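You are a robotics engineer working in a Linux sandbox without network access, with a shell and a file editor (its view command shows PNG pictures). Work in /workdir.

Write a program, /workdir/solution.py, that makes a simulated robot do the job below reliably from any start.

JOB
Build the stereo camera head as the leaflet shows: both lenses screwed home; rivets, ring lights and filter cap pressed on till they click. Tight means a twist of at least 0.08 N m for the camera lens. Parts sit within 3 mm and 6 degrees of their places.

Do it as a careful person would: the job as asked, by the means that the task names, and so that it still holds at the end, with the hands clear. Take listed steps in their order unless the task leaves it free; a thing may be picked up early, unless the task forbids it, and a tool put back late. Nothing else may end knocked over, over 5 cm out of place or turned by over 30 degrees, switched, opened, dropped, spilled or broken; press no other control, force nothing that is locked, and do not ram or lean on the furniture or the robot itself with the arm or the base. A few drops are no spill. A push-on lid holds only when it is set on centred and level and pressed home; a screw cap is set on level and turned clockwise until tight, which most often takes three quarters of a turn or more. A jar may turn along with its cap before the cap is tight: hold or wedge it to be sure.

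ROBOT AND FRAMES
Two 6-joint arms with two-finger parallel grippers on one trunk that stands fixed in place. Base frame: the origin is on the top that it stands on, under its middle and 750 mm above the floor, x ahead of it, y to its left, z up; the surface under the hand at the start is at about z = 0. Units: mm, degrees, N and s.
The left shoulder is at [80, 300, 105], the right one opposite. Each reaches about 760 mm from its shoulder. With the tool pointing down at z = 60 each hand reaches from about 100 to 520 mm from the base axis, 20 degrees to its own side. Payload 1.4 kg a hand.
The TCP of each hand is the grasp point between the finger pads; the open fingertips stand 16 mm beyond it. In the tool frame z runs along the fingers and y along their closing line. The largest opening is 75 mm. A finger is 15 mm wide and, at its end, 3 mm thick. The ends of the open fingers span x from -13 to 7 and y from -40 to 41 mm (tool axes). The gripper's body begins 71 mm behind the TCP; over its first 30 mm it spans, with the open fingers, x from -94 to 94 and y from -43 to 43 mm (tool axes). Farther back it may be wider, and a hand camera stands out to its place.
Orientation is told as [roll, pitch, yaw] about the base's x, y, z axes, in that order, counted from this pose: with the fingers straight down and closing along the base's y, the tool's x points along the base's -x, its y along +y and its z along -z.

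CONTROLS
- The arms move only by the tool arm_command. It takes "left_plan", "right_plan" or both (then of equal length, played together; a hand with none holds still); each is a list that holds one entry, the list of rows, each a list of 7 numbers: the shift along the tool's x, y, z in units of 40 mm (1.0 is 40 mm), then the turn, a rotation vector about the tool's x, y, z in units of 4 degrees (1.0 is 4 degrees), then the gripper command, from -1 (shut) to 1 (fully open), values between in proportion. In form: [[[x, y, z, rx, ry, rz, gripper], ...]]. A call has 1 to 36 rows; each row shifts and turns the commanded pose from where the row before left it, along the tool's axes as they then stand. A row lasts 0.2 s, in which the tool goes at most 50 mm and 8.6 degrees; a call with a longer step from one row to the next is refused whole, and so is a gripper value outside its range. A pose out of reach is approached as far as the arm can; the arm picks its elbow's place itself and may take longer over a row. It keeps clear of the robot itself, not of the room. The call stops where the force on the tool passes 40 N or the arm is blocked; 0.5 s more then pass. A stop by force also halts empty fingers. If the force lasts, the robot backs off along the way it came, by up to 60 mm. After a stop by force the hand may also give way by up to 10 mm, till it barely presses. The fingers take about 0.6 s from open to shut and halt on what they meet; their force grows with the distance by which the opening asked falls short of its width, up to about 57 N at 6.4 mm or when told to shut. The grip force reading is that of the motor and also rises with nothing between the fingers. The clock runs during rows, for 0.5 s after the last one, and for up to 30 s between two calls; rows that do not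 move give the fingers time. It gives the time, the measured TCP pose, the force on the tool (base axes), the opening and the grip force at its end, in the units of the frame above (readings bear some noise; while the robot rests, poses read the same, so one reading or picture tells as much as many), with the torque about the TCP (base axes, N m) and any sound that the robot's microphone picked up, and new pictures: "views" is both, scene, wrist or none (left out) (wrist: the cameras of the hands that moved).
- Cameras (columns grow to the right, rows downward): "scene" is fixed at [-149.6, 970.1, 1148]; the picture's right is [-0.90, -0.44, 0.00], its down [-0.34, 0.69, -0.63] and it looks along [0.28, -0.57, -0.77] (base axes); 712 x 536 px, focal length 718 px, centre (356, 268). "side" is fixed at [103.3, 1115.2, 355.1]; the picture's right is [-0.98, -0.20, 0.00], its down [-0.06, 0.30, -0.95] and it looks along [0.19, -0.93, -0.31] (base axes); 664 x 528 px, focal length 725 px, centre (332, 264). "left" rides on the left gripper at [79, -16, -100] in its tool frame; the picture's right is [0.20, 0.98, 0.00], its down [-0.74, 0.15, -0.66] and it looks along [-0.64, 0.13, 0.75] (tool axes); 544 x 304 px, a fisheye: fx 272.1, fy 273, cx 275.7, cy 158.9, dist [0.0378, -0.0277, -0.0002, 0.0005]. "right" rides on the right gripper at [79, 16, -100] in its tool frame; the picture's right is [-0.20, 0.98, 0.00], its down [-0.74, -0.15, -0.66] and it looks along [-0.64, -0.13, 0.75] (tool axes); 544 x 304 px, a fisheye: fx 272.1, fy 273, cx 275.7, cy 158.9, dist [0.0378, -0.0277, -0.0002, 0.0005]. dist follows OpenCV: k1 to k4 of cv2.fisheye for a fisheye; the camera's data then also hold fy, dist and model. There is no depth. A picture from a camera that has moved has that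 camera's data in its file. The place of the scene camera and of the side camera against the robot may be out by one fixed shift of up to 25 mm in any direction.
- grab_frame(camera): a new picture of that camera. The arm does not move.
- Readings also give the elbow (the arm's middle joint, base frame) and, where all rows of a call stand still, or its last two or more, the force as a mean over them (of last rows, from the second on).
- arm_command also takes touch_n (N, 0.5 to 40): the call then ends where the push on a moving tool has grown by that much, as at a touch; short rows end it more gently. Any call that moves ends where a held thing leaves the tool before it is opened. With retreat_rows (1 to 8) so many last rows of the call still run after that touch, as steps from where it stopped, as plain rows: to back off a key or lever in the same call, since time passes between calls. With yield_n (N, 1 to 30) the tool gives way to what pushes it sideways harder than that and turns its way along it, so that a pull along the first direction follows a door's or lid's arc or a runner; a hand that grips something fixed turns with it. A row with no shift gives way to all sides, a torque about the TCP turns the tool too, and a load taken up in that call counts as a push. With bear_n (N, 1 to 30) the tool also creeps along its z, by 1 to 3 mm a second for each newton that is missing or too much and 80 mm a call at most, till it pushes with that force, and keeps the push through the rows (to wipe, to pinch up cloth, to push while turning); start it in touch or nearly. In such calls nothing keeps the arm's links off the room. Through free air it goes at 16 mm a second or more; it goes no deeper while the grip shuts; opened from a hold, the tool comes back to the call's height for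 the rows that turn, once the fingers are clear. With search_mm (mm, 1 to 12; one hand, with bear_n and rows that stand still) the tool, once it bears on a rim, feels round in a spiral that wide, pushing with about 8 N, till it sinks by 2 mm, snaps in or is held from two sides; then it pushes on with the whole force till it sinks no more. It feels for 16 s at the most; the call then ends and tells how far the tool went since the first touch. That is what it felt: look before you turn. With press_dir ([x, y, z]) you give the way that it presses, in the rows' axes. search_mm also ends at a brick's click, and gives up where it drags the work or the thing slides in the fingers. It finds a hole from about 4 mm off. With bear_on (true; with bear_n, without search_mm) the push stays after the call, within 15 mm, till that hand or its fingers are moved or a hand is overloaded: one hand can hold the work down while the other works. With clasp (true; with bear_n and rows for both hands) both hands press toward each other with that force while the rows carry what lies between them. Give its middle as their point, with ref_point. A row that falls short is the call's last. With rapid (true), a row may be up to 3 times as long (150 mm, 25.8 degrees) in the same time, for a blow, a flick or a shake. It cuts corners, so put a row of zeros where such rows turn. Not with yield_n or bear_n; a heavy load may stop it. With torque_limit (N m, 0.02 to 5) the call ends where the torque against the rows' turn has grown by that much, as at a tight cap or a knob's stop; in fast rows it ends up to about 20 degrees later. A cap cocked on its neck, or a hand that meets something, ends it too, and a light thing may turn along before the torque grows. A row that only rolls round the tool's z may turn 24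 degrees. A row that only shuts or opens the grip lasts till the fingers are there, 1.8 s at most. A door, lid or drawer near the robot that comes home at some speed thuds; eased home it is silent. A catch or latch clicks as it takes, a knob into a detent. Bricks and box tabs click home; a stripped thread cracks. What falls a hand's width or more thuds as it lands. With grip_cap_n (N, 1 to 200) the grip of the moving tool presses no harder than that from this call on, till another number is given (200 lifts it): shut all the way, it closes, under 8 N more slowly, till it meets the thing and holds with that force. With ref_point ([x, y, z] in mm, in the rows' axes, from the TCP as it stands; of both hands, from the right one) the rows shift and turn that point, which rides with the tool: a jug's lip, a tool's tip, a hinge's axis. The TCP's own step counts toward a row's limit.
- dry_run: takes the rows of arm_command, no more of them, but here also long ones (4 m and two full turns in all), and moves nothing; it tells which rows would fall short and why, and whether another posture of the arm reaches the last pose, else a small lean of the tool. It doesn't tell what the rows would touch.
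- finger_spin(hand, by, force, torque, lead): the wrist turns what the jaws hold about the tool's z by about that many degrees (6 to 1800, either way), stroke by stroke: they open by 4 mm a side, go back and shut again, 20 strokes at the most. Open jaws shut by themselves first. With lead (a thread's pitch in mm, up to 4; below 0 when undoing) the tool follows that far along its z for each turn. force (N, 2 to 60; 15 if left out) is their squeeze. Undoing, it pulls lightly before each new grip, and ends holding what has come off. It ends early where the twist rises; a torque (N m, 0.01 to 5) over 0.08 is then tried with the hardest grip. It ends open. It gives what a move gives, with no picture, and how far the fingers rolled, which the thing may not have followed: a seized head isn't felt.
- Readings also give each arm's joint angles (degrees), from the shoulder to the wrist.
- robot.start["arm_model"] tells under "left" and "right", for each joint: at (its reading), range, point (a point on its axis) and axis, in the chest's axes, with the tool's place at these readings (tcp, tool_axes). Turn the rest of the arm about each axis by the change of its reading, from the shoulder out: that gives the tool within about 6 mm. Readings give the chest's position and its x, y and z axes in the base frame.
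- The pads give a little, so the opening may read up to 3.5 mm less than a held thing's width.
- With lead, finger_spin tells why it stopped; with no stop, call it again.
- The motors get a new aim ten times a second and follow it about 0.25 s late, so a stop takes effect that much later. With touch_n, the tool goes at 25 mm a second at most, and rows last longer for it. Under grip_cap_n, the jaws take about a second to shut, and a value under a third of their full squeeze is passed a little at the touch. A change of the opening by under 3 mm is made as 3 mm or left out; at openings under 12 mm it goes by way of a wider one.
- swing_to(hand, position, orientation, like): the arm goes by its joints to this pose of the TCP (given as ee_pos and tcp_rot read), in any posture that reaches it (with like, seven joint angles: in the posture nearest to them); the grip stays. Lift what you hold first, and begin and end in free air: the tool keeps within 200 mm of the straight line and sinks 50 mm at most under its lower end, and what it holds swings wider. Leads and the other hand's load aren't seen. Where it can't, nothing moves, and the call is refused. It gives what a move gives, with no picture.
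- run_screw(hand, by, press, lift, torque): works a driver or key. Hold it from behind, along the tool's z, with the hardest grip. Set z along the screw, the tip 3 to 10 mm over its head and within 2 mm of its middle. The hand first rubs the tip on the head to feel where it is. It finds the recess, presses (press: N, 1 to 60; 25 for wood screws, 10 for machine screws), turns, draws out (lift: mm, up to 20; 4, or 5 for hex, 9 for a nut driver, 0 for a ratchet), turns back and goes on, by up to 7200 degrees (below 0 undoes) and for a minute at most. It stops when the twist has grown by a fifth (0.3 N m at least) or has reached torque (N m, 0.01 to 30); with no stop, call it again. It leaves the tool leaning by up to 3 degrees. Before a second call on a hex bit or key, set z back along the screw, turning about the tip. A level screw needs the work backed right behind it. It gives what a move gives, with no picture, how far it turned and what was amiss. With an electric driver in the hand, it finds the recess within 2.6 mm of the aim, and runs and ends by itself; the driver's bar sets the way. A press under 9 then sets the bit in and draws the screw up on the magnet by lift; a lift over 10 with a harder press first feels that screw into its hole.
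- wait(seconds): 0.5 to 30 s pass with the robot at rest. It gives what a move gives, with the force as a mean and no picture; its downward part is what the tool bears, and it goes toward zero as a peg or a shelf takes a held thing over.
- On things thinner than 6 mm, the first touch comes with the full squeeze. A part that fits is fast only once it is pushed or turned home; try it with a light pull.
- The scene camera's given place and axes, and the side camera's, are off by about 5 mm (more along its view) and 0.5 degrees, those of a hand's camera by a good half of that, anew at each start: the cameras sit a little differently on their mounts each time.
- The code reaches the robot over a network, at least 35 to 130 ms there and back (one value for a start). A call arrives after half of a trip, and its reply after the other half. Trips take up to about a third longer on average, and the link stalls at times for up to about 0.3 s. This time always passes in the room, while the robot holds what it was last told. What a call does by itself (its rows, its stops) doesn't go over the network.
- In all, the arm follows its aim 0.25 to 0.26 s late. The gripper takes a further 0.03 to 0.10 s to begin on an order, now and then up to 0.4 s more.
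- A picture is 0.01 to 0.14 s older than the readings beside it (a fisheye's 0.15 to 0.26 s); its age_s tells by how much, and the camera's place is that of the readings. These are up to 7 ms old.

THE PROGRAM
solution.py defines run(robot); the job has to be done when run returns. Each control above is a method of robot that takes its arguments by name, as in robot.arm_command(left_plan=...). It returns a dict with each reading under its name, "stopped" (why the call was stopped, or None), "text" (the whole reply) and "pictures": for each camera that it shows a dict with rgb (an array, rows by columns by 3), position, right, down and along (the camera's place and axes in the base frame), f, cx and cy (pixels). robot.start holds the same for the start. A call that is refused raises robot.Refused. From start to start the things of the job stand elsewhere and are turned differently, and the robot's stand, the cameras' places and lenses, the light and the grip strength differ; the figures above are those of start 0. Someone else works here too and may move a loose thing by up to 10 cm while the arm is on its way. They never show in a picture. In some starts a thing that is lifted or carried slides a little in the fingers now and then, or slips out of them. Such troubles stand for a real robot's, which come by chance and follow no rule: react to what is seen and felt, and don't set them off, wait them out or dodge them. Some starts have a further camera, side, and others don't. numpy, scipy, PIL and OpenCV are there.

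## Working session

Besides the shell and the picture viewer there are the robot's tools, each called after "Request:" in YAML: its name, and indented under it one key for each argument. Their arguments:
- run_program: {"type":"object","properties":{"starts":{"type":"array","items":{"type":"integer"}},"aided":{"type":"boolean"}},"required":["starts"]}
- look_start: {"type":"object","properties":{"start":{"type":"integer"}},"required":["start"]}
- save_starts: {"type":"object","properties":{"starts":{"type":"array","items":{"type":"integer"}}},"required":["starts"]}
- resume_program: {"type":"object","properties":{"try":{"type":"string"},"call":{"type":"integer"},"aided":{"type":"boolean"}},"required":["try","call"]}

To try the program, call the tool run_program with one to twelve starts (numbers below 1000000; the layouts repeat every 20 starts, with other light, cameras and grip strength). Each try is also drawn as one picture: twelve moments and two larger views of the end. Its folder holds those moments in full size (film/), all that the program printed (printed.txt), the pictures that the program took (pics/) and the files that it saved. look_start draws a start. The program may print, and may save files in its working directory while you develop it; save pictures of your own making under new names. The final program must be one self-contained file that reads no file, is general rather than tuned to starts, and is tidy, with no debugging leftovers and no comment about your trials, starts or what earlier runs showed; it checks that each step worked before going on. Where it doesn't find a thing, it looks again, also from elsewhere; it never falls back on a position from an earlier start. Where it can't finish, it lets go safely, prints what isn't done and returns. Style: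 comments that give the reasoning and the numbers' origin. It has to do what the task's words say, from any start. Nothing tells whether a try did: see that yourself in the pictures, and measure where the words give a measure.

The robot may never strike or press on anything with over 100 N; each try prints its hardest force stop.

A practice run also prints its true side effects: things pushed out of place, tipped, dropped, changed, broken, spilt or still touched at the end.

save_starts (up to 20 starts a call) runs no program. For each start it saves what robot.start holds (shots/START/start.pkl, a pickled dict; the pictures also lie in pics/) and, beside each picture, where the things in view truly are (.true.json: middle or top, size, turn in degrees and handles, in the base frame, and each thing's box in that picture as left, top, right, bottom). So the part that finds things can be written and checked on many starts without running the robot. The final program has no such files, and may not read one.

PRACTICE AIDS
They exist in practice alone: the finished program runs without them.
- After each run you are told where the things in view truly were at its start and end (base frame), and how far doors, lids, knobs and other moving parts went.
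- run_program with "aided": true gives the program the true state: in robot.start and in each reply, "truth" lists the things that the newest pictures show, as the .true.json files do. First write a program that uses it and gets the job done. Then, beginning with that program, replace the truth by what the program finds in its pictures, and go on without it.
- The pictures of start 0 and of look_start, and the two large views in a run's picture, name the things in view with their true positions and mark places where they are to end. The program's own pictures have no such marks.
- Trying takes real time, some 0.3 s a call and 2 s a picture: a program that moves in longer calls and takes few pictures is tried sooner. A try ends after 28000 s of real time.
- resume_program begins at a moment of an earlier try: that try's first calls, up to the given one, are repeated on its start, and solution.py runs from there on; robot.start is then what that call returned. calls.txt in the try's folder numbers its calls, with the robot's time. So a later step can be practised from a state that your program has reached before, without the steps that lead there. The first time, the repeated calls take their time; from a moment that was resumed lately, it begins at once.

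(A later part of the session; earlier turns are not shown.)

View /workdir/tmp/scenes2.png

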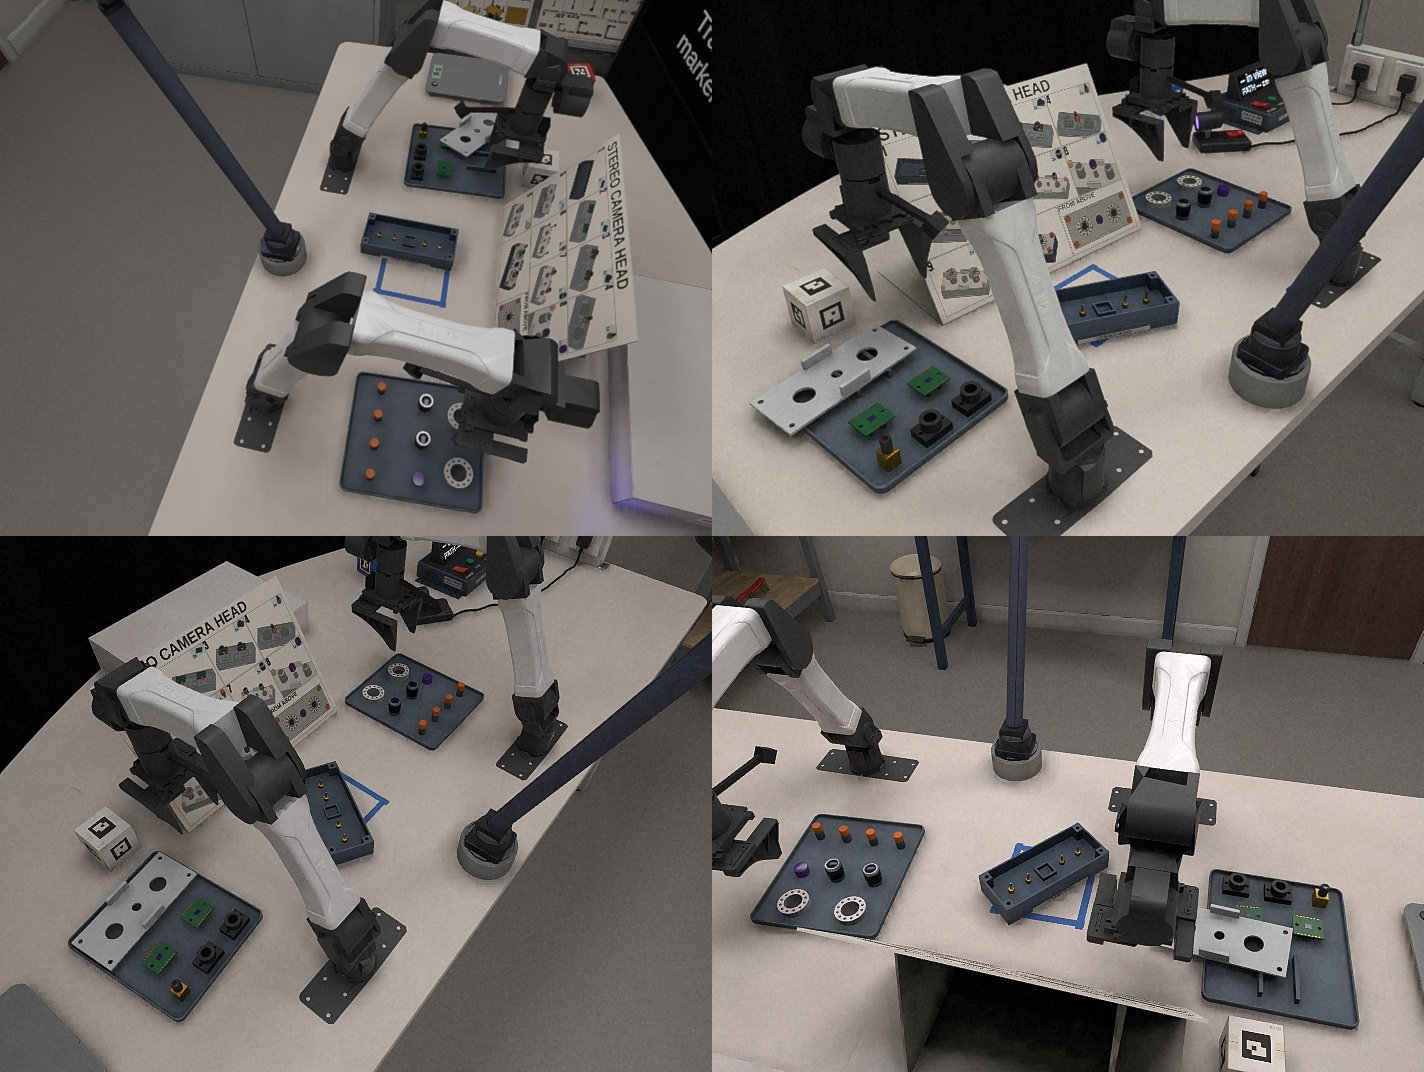

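View /workdir/tmp/scenes3.png

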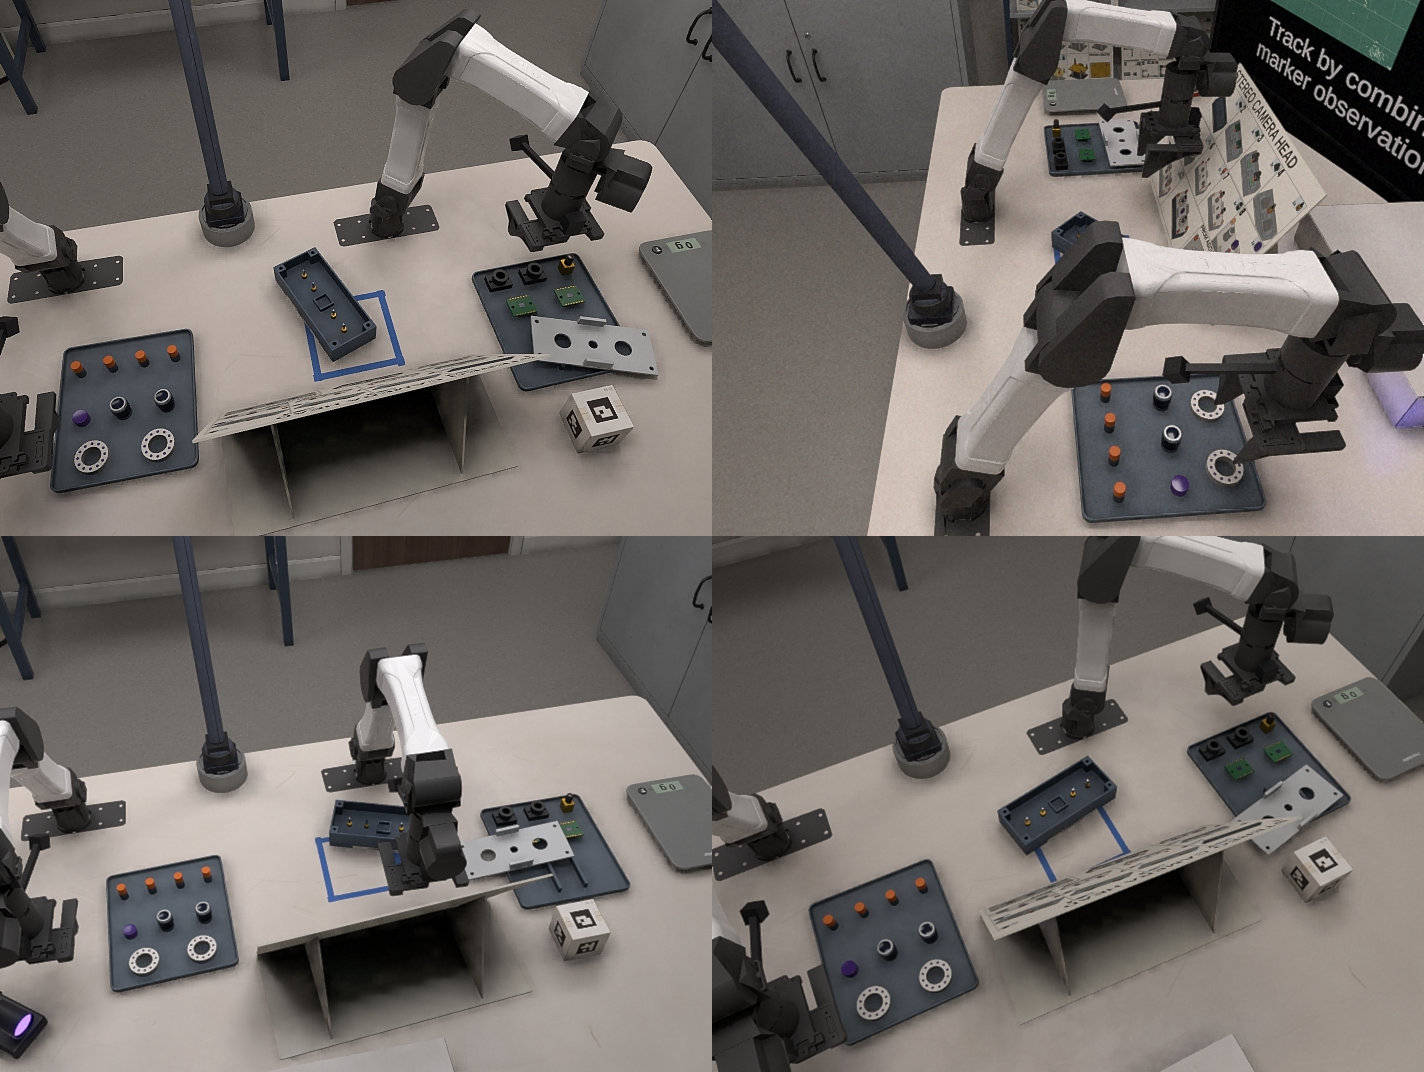

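View /workdir/tmp/scenes4.png

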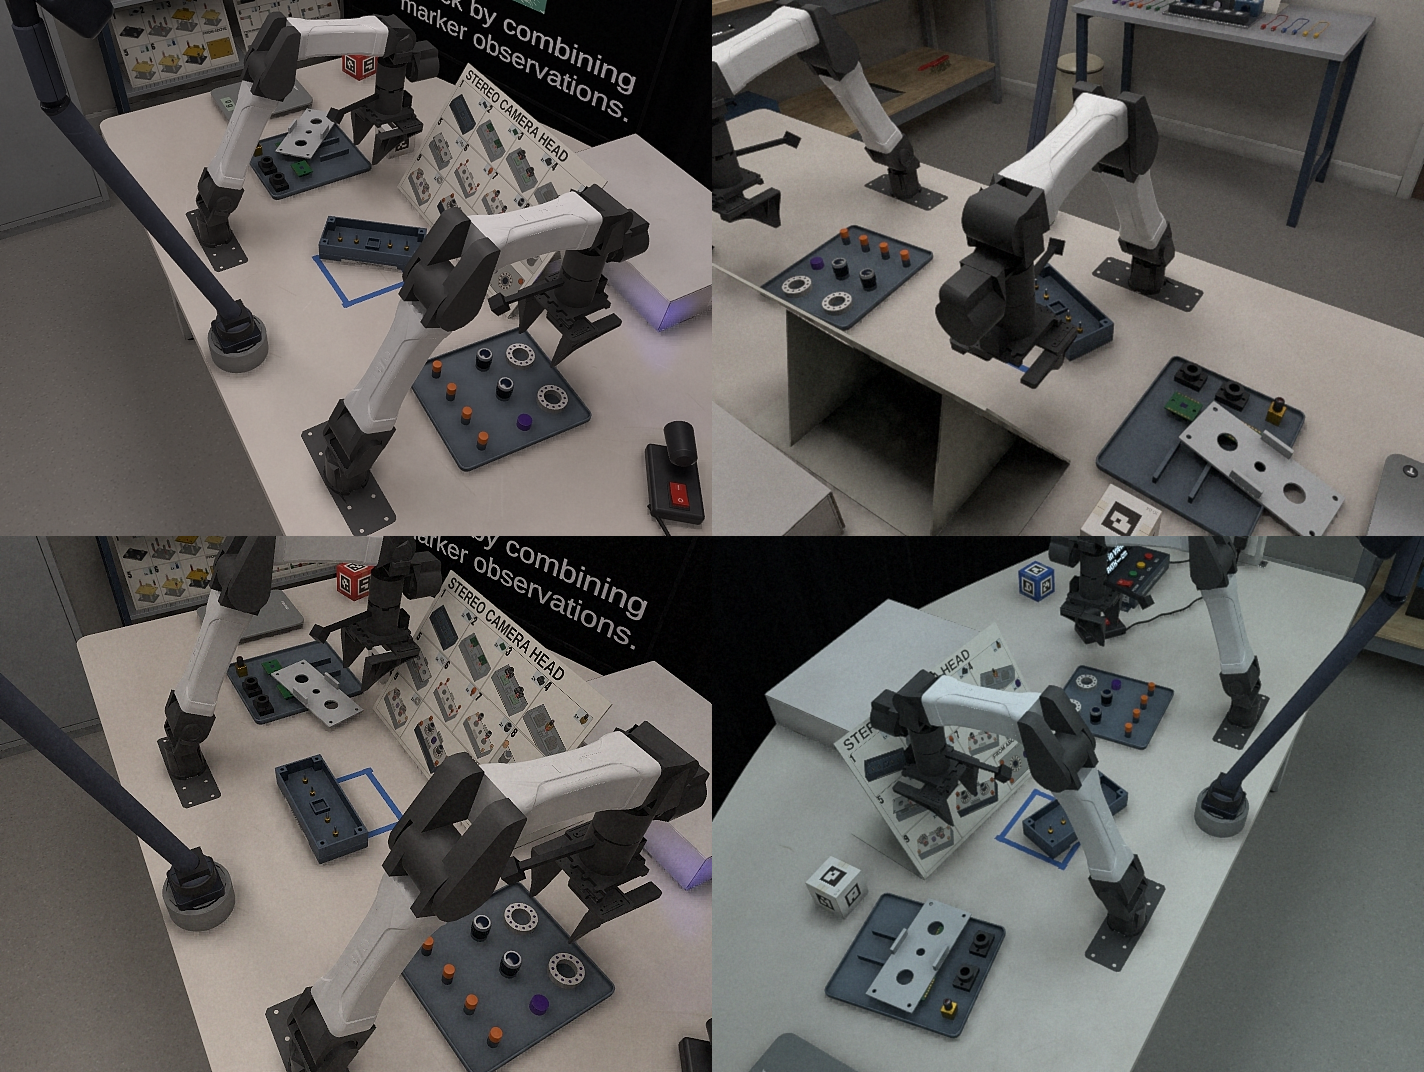

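```bash
cd /workdir; python3 -c "
import json,glob,pickle
for s in range(20):
    T={}
    for f in glob.glob(f'shots/{s}/pics/*.true.json'):
        for t in json.load(open(f))['things']:
            T[(t['name'],tuple(t['centre']))]=t
    for k in sorted(T):
        t=T[k]
        if t['name'] in('face plate',) or t['tilt']!=0 or set(t)-{'name','centre','size','yaw','tilt','foot_top_z','box'}:
            print(s,{k:v for k,v in t.items() if k!='box'})
"
python3 -c "
from PIL import Image
im=Image.open('/workdir/shots/4/pics/000_scene.png').crop((335,20,595,285)).resize((1300,1325),Image.LANCZOS); im.save('/workdir/tmp/a.png')
W=Image.new('RGB',(712*3,536*2))
import glob
for i,s in enumerate([3,7,14,5,16,0]):
    W.paste(Image.open(f'/workdir/shots/{s}/pics/000_side.png'),((i%3)*712,(i//3)*536))
W.save('/workdir/tmp/b.png')
"
```

```text
0 {'name': 'face plate', 'centre': [398.0, 579.0, 28.0], 'size': [200.0, 86.0, 20.0], 'yaw': 74.0, 'tilt': 0, 'foot_top_z': [18.0, 38.0]}
1 {'name': 'face plate', 'centre': [319.0, 447.0, 28.0], 'size': [200.0, 86.0, 20.0], 'yaw': -91.0, 'tilt': 0, 'foot_top_z': [18.0, 38.0]}
1 {'name': 'sensor board', 'centre': [257.0, 430.0, 20.0], 'size': [44.0, 36.0, 3.0], 'yaw': -86.0, 'tilt': 10, 'foot_top_z': [15.0, 25.0]}
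2 {'name': 'face plate', 'centre': [416.0, 570.0, 25.0], 'size': [200.0, 86.0, 20.0], 'yaw': -92.0, 'tilt': 4, 'foot_top_z': [8.0, 41.0]}
3 {'name': 'face plate', 'centre': [380.0, 388.0, 28.0], 'size': [200.0, 86.0, 20.0], 'yaw': 124.0, 'tilt': 0, 'foot_top_z': [18.0, 39.0]}
4 {'name': 'face plate', 'centre': [390.0, 528.0, 28.0], 'size': [200.0, 86.0, 20.0], 'yaw': -87.0, 'tilt': 0, 'foot_top_z': [18.0, 38.0]}
5 {'name': 'face plate', 'centre': [375.0, 669.0, 28.0], 'size': [200.0, 86.0, 20.0], 'yaw': 99.0, 'tilt': 0, 'foot_top_z': [18.0, 38.0]}
6 {'name': 'face plate', 'centre': [397.0, 523.0, 26.0], 'size': [200.0, 86.0, 20.0], 'yaw': 120.0, 'tilt': 4, 'foot_top_z': [9.0, 43.0]}
7 {'name': 'face plate', 'centre': [310.0, 406.0, 24.0], 'size': [200.0, 86.0, 20.0], 'yaw': 89.0, 'tilt': 7, 'foot_top_z': [2.0, 46.0]}
7 {'name': 'sensor board', 'centre': [295.0, 459.0, 19.0], 'size': [44.0, 36.0, 3.0], 'yaw': -90.0, 'tilt': 7, 'foot_top_z': [15.0, 23.0]}
8 {'name': 'face plate', 'centre': [375.0, 466.0, 24.0], 'size': [200.0, 86.0, 20.0], 'yaw': 58.0, 'tilt': 7, 'foot_top_z': [1.0, 47.0]}
8 {'name': 'sensor board', 'centre': [305.0, 410.0, 19.0], 'size': [44.0, 36.0, 3.0], 'yaw': -87.0, 'tilt': 7, 'foot_top_z': [15.0, 23.0]}
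9 {'name': 'face plate', 'centre': [396.0, 405.0, 28.0], 'size': [200.0, 86.0, 20.0], 'yaw': 97.0, 'tilt': 0, 'foot_top_z': [18.0, 38.0]}
10 {'name': 'face plate', 'centre': [395.0, 454.0, 28.0], 'size': [200.0, 86.0, 20.0], 'yaw': -83.0, 'tilt': 0, 'foot_top_z': [18.0, 38.0]}
11 {'name': 'face plate', 'centre': [344.0, 409.0, 25.0], 'size': [200.0, 86.0, 20.0], 'yaw': -100.0, 'tilt': 7, 'foot_top_z': [2.0, 48.0]}
11 {'name': 'sensor board', 'centre': [300.0, 451.0, 19.0], 'size': [44.0, 36.0, 3.0], 'yaw': -91.0, 'tilt': 7, 'foot_top_z': [15.0, 23.0]}
12 {'name': 'face plate', 'centre': [405.0, 563.0, 27.0], 'size': [200.0, 86.0, 20.0], 'yaw': -109.0, 'tilt': 4, 'foot_top_z': [10.0, 44.0]}
13 {'name': 'face plate', 'centre': [397.0, 522.0, 28.0], 'size': [200.0, 86.0, 20.0], 'yaw': -89.0, 'tilt': 0, 'foot_top_z': [18.0, 38.0]}
14 {'name': 'face plate', 'centre': [332.0, 512.0, 27.0], 'size': [200.0, 86.0, 20.0], 'yaw': -92.0, 'tilt': 7, 'foot_top_z': [4.0, 49.0]}
14 {'name': 'sensor board', 'centre': [307.0, 545.0, 19.0], 'size': [44.0, 36.0, 3.0], 'yaw': -90.0, 'tilt': 7, 'foot_top_z': [15.0, 23.0]}
15 {'name': 'face plate', 'centre': [409.0, 544.0, 28.0], 'size': [200.0, 86.0, 20.0], 'yaw': -79.0, 'tilt': 0, 'foot_top_z': [18.0, 38.0]}
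16 {'name': 'face plate', 'centre': [369.0, 523.0, 27.0], 'size': [200.0, 86.0, 20.0], 'yaw': -135.0, 'tilt': 3, 'foot_top_z': [11.0, 42.0]}
16 {'name': 'sensor board', 'centre': [299.0, 497.0, 18.0], 'size': [44.0, 36.0, 3.0], 'yaw': -90.0, 'tilt': 3, 'foot_top_z': [15.0, 21.0]}
17 {'name': 'face plate', 'centre': [343.0, 605.0, 26.0], 'size': [200.0, 86.0, 20.0], 'yaw': 79.0, 'tilt': 7, 'foot_top_z': [3.0, 49.0]}
17 {'name': 'sensor board', 'centre': [305.0, 570.0, 19.0], 'size': [44.0, 36.0, 3.0], 'yaw': -92.0, 'tilt': 7, 'foot_top_z': [15.0, 23.0]}
18 {'name': 'face plate', 'centre': [354.0, 382.0, 27.0], 'size': [200.0, 86.0, 20.0], 'yaw': -76.0, 'tilt': 4, 'foot_top_z': [9.0, 44.0]}
18 {'name': 'sensor board', 'centre': [305.0, 413.0, 19.0], 'size': [44.0, 36.0, 3.0], 'yaw': -89.0, 'tilt': 4, 'foot_top_z': [15.0, 22.0]}
19 {'name': 'face plate', 'centre': [331.0, 532.0, 29.0], 'size': [200.0, 86.0, 20.0], 'yaw': -85.0, 'tilt': 1, 'foot_top_z': [18.0, 40.0]}
19 {'name': 'sensor board', 'centre': [297.0, 581.0, 18.0], 'size': [44.0, 36.0, 3.0], 'yaw': -80.0, 'tilt': 1, 'foot_top_z': [16.0, 20.0]}
19 {'name': 'sensor board', 'centre': [312.0, 493.0, 18.0], 'size': [44.0, 36.0, 3.0], 'yaw': -80.0, 'tilt': 1, 'foot_top_z': [16.0, 19.0]}
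```

View /workdir/tmp/a.png

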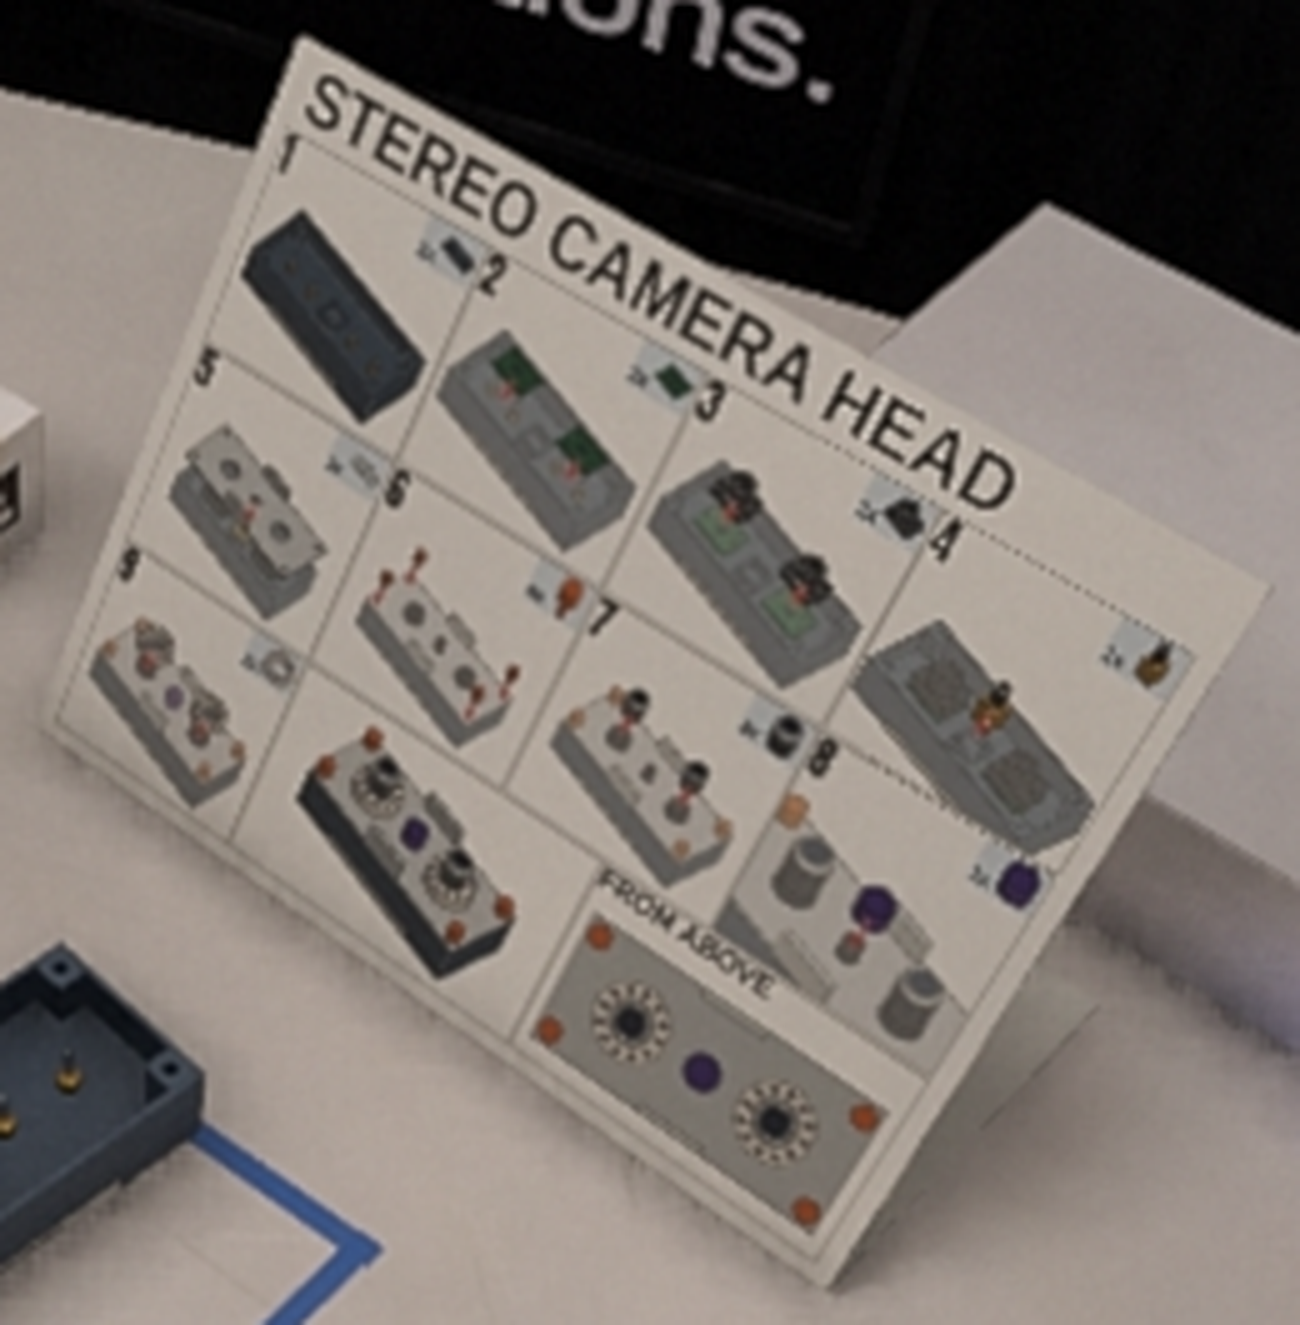

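Request:
look_start:
  start: 4

```text
clock: 0.0
left_ee_pos: [183.4, 528.0, 122.6]
left_tcp_rot: [-0.1, 0.6, 0.5]
left_contact_force: [0.2, -0.3, -0.8]
left_ft_torque: [0.0, -0.01, 0.0]
left_grip_width: 75.0
left_gripper_force: 0.0
left_joint angles: [-53.5, 2.8, 0.0, 102.4, 75.3, 90.4, -53.0]
left_elbow: [79.9, 326.0, 369.0]
right_ee_pos: [398.3, -294.9, 120.2]
right_tcp_rot: [0.6, 1.2, 0.2]
right_contact_force: [0.4, 0.3, -0.4]
right_ft_torque: [-0.01, 0.0, -0.02]
right_grip_width: 75.0
right_gripper_force: 0.0
right_joint angles: [0.5, 26.0, 0.0, 73.8, 81.4, 89.4, 0.3]
right_elbow: [195.9, -299.0, 342.0]
chest position: [0.0, 0.2, 105.0]
chest axes: [[1.0, 0.0, 0.0], [0.0, 1.0, 0.0], [0.0, 0.0, 1.0]]
pictures: runs/002_start4/pics/000_scene.png, runs/002_start4/pics/000_right.png, runs/002_start4/pics/000_left.png, runs/002_start4/pics/000_side.png
```

```bash
cd /workdir; python3 -c "
from PIL import Image
W=Image.new('RGB',(712*2,536+304))
W.paste(Image.open('runs/002_start4/pics/000_scene.png'),(0,0))
W.paste(Image.open('runs/002_start4/pics/000_side.png'),(712,0))
W.paste(Image.open('runs/002_start4/pics/000_left.png'),(0,536))
W.paste(Image.open('runs/002_start4/pics/000_right.png'),(712,536))
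W.save('tmp/a.png')
"; ls -la runs runs/*
```

```text
runs:
total 12
drwxr-xr-x 3 agent agent 4096 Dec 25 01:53 .
drwxr-xr-x 7 agent agent 4096 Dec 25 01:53 ..
drwxr-xr-x 3 agent agent 4096 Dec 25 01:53 002_start4

runs/002_start4:
total 12
drwxr-xr-x 3 agent agent 4096 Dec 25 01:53 .
drwxr-xr-x 3 agent agent 4096 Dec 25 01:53 ..
drwxr-xr-x 2 agent agent 4096 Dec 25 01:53 pics
```

View /workdir/tmp/a.png

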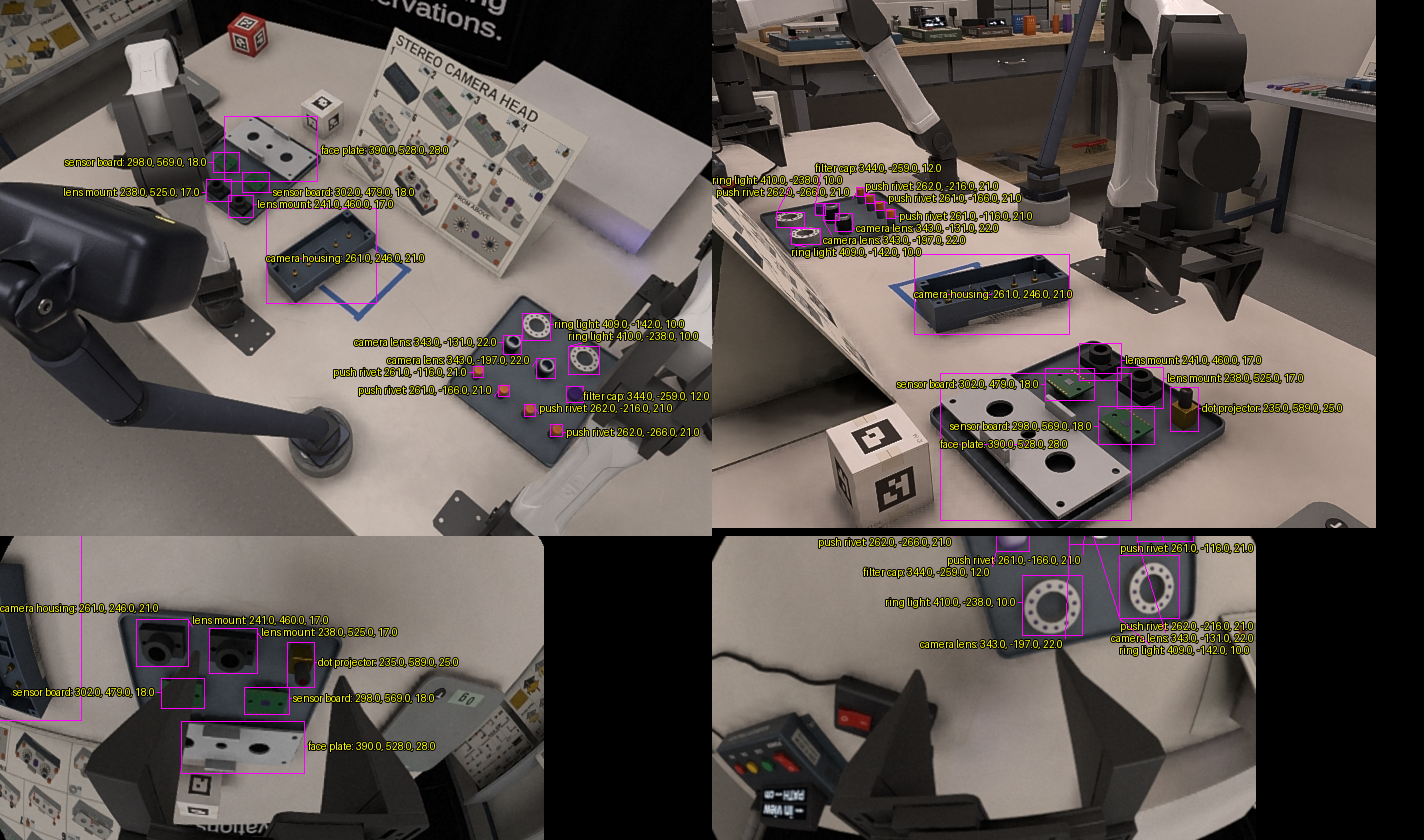

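```bash
cd /workdir; cat > solution.py <<'EOF'
import numpy as np, time, os, pickle
from scipy.spatial.transform import Rotation as Rot
R0=np.diag([-1.,1,-1])
def pose(r,h):
    return np.array(r[h+'_ee_pos']), Rot.from_euler('xyz',r[h+'_tcp_rot'],degrees=True).as_matrix()@R0
def show(r,h,tag=''):
    print(tag,r['clock'],r[h+'_ee_pos'],r[h+'_tcp_rot'],r[h+'_contact_force'],r[h+'_joint angles'],r['stopped'])
def run(robot):
    print(os.getcwd(), os.cpu_count(), [a for a in dir(robot) if not a.startswith('_')])
    r=robot.start; h='left'
    print(r.get('truth'))
    show(r,h)
    t=time.time()
    for i in range(3):
        r=robot.arm_command(left_plan=[[[0,0,0,0,0,0,1]]]); show(r,h,'zero')
    print(r['text'], r.keys()); print(time.time()-t)
    for ax in range(3):
        for sg in (1,-1):
            for i in range(6):
                row=[0,0,0,0,0,0,1]; row[ax]=sg*1/40
                r=robot.arm_command(left_plan=[[row]]); show(r,h,'ax%d %d'%(ax,sg))
    print(time.time()-t)
    for ax in range(3):
        for sg in (1,-1):
            row=[0,0,0,0,0,0,1]; row[ax]=sg*20/40
            r=robot.arm_command(left_plan=[[row]]); show(r,h,'big ax%d %d'%(ax,sg))
            r=robot.arm_command(left_plan=[[[0,0,0,0,0,0,1]]]); show(r,h,'zero')
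    for ax in range(3,6):
        for sg in (1,-1):
            for i in range(4):
                row=[0,0,0,0,0,0,1]; row[ax]=sg*1/4
                r=robot.arm_command(left_plan=[[row]]); show(r,h,'ax%d %d'%(ax,sg))
    print(time.time()-t)
    r=robot.dry_run(left_plan=[[[-10,0,0,0,0,0,1]]]); print(r)
    t=time.time()
    r=robot.grab_frame(camera='left'); print(r['text'],r.keys(),time.time()-t)
    r=robot.arm_command(left_plan=[[[0,0,0,0,0,0,0]]],views='wrist'); print(r['text'],time.time()-t)
    r=robot.arm_command(left_plan=[[[0,0,0,0,0,0,-1]]],views='both'); print(r['text'],time.time()-t)
    r=robot.arm_command(left_plan=[[[0,0,0,0,0,0,-1]]],views='scene'); print(r['text'],time.time()-t)
    r=robot.grab_frame(camera='scene'); print(r['text'],r.keys(),time.time()-t)
EOF
```

```text
(no output)
```

Request:
run_program:
  starts: [4]
  aided: true

```text
start 4: the program ran to its end; ended at 62 s after 81 calls; force stops 0; side effects: none; picture: runs/003_start4/film.png
truly, at the start (base frame, mm): camera housing middle [261.0, 246.0, 21.0], turned 173.0 degrees; dot projector middle [235.0, 589.0, 25.0], turned -87.0 degrees; face plate middle [390.0, 528.0, 28.0], turned -87.0 degrees; sensor board middle [298.0, 569.0, 18.0], turned -87.0 degrees; lens mount middle [238.0, 525.0, 17.0], turned -87.0 degrees; sensor board middle [302.0, 479.0, 18.0], turned -87.0 degrees; lens mount middle [241.0, 460.0, 17.0], turned -87.0 degrees; push rivet middle [261.0, -116.0, 21.0], turned -90.0 degrees; push rivet middle [261.0, -166.0, 21.0], turned -90.0 degrees; push rivet middle [262.0, -216.0, 21.0], turned -90.0 degrees; push rivet middle [262.0, -266.0, 21.0], turned -90.0 degrees; camera lens middle [343.0, -131.0, 22.0], turned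 -90.0 degrees; camera lens middle [343.0, -197.0, 22.0], turned -90.0 degrees; ring light middle [409.0, -142.0, 10.0], turned -90.0 degrees; ring light middle [410.0, -238.0, 10.0], turned -90.0 degrees; filter cap middle [344.0, -259.0, 12.0], turned -90.0 degrees
truly, at the end (base frame, mm): camera housing middle [261.0, 246.0, 21.0], turned 173.0 degrees; dot projector middle [235.0, 589.0, 25.0], turned -87.0 degrees; face plate middle [390.0, 528.0, 28.0], turned -87.0 degrees; sensor board middle [298.0, 569.0, 18.0], turned -87.0 degrees; lens mount middle [238.0, 525.0, 17.0], turned -87.0 degrees; sensor board middle [302.0, 479.0, 18.0], turned -87.0 degrees; lens mount middle [241.0, 460.0, 17.0], turned -87.0 degrees; push rivet middle [261.0, -116.0, 21.0], turned -90.0 degrees; push rivet middle [261.0, -166.0, 21.0], turned -90.0 degrees; push rivet middle [262.0, -216.0, 21.0], turned -90.0 degrees; push rivet middle [262.0, -266.0, 21.0], turned -90.0 degrees; camera lens middle [343.0, -131.0, 22.0], turned -90.0 degrees; camera lens middle [343.0, -197.0, 22.0], turned -90.0 degrees; ring light middle [409.0, -142.0, 10.0], turned -90.0 degrees; ring light middle [410.0, -238.0, 10.0], turned -90.0 degrees; filter cap middle [344.0, -259.0, 12.0], turned -90.0 degrees
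tact_force: [-0.2, 0.0, 0.6]
left_mean force: [0.09, -0.13, 0.18]
left_ft_torque: [-0.02, 0.02, 0.02]
left_grip_width: 38.0
left_gripper_force: 0.1
left_joint angles: [-53.4, 3.1, 0.0, 102.4, 75.6, 90.6, -53.5]
left_elbow: [80.1, 327.0, 369.0]
right_ee_pos: [398.4, -294.7, 120.2]
right_tcp_rot: [0.6, 1.2, 0.2]
right_contact_force: [0.4, 0.3, 0.0]
right_mean force: [0.21, -0.13, -0.36]
right_ft_torque: [0.0, 0.0, 0.02]
right_grip_width: 75.0
right_gripper_force: 0.1
right_joint angles: [0.5, 26.0, 0.0, 73.8, 81.4, 89.4, 0.3]
right_elbow: [195.9, -299.0, 342.0]
left joints allow a turn about the tool's z of: [60.0, -180.0]
chest position: [0.0, 0.2, 105.0]
chest axes: [[1.0, 0.0, 0.0], [0.0, 1.0, 0.0], [0.0, 0.0, 1.0]] 4.378747940063477
clock: 61.2
left_ee_pos: [183.1, 527.3, 121.8]
left_tcp_rot: [-0.5, 1.1, -0.1]
left_contact_force: [-0.7, 0.8, -0.5]
left_mean force: [0.03, -0.35, -0.06]
left_ft_torque: [0.02, 0.0, -0.03]
left_grip_width: 0.0
left_gripper_force: 38.2
left_joint angles: [-53.4, 3.1, 0.0, 102.4, 75.6, 90.6, -53.5]
left_elbow: [80.1, 327.0, 369.0]
right_ee_pos: [398.4, -294.7, 120.2]
right_tcp_rot: [0.6, 1.2, 0.2]
right_contact_force: [1.0, 0.2, 0.2]
right_mean force: [0.05, -0.06, -0.26]
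right_ft_torque: [-0.02, -0.02, 0.0]
right_grip_width: 75.0
right_gripper_force: 0.1
right_joint angles: [0.5, 26.0, 0.0, 73.8, 81.4, 89.4, 0.3]
right_elbow: [195.9, -299.0, 342.0]
left joints allow a turn about the tool's z of: [60.0, -180.0]
chest position: [0.0, 0.2, 105.0]
chest axes: [[1.0, 0.0, 0.0], [0.0, 1.0, 0.0], [0.0, 0.0, 1.0]] 7.736886501312256
clock: 62.0
left_ee_pos: [183.1, 527.4, 121.8]
left_tcp_rot: [-0.5, 1.1, -0.1]
left_contact_force: [0.0, 0.3, -0.4]
left_mean force: [0.44, 0.11, 0.18]
left_ft_torque: [0.0, 0.01, 0.02]
left_grip_width: 0.0
left_gripper_force: 38.5
left_joint angles: [-53.4, 3.1, 0.0, 102.4, 75.6, 90.6, -53.5]
left_elbow: [80.1, 327.0, 369.0]
right_ee_pos: [398.4, -294.7, 120.2]
right_tcp_rot: [0.6, 1.2, 0.2]
right_contact_force: [-0.1, -0.7, 0.6]
right_mean force: [0.12, -0.06, 0.13]
right_ft_torque: [-0.04, -0.02, 0.0]
right_grip_width: 75.0
right_gripper_force: 0.0
right_joint angles: [0.5, 26.0, 0.0, 73.8, 81.4, 89.4, 0.3]
right_elbow: [195.9, -299.0, 342.0]
left joints allow a turn about the tool's z of: [60.0, -180.0]
chest position: [0.0, 0.2, 105.0]
chest axes: [[1.0, 0.0, 0.0], [0.0, 1.0, 0.0], [0.0, 0.0, 1.0]] 9.666711330413818
taken dict_keys(['stopped', 'text', 'taken', 'truth', 'pictures']) 10.838778257369995
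```

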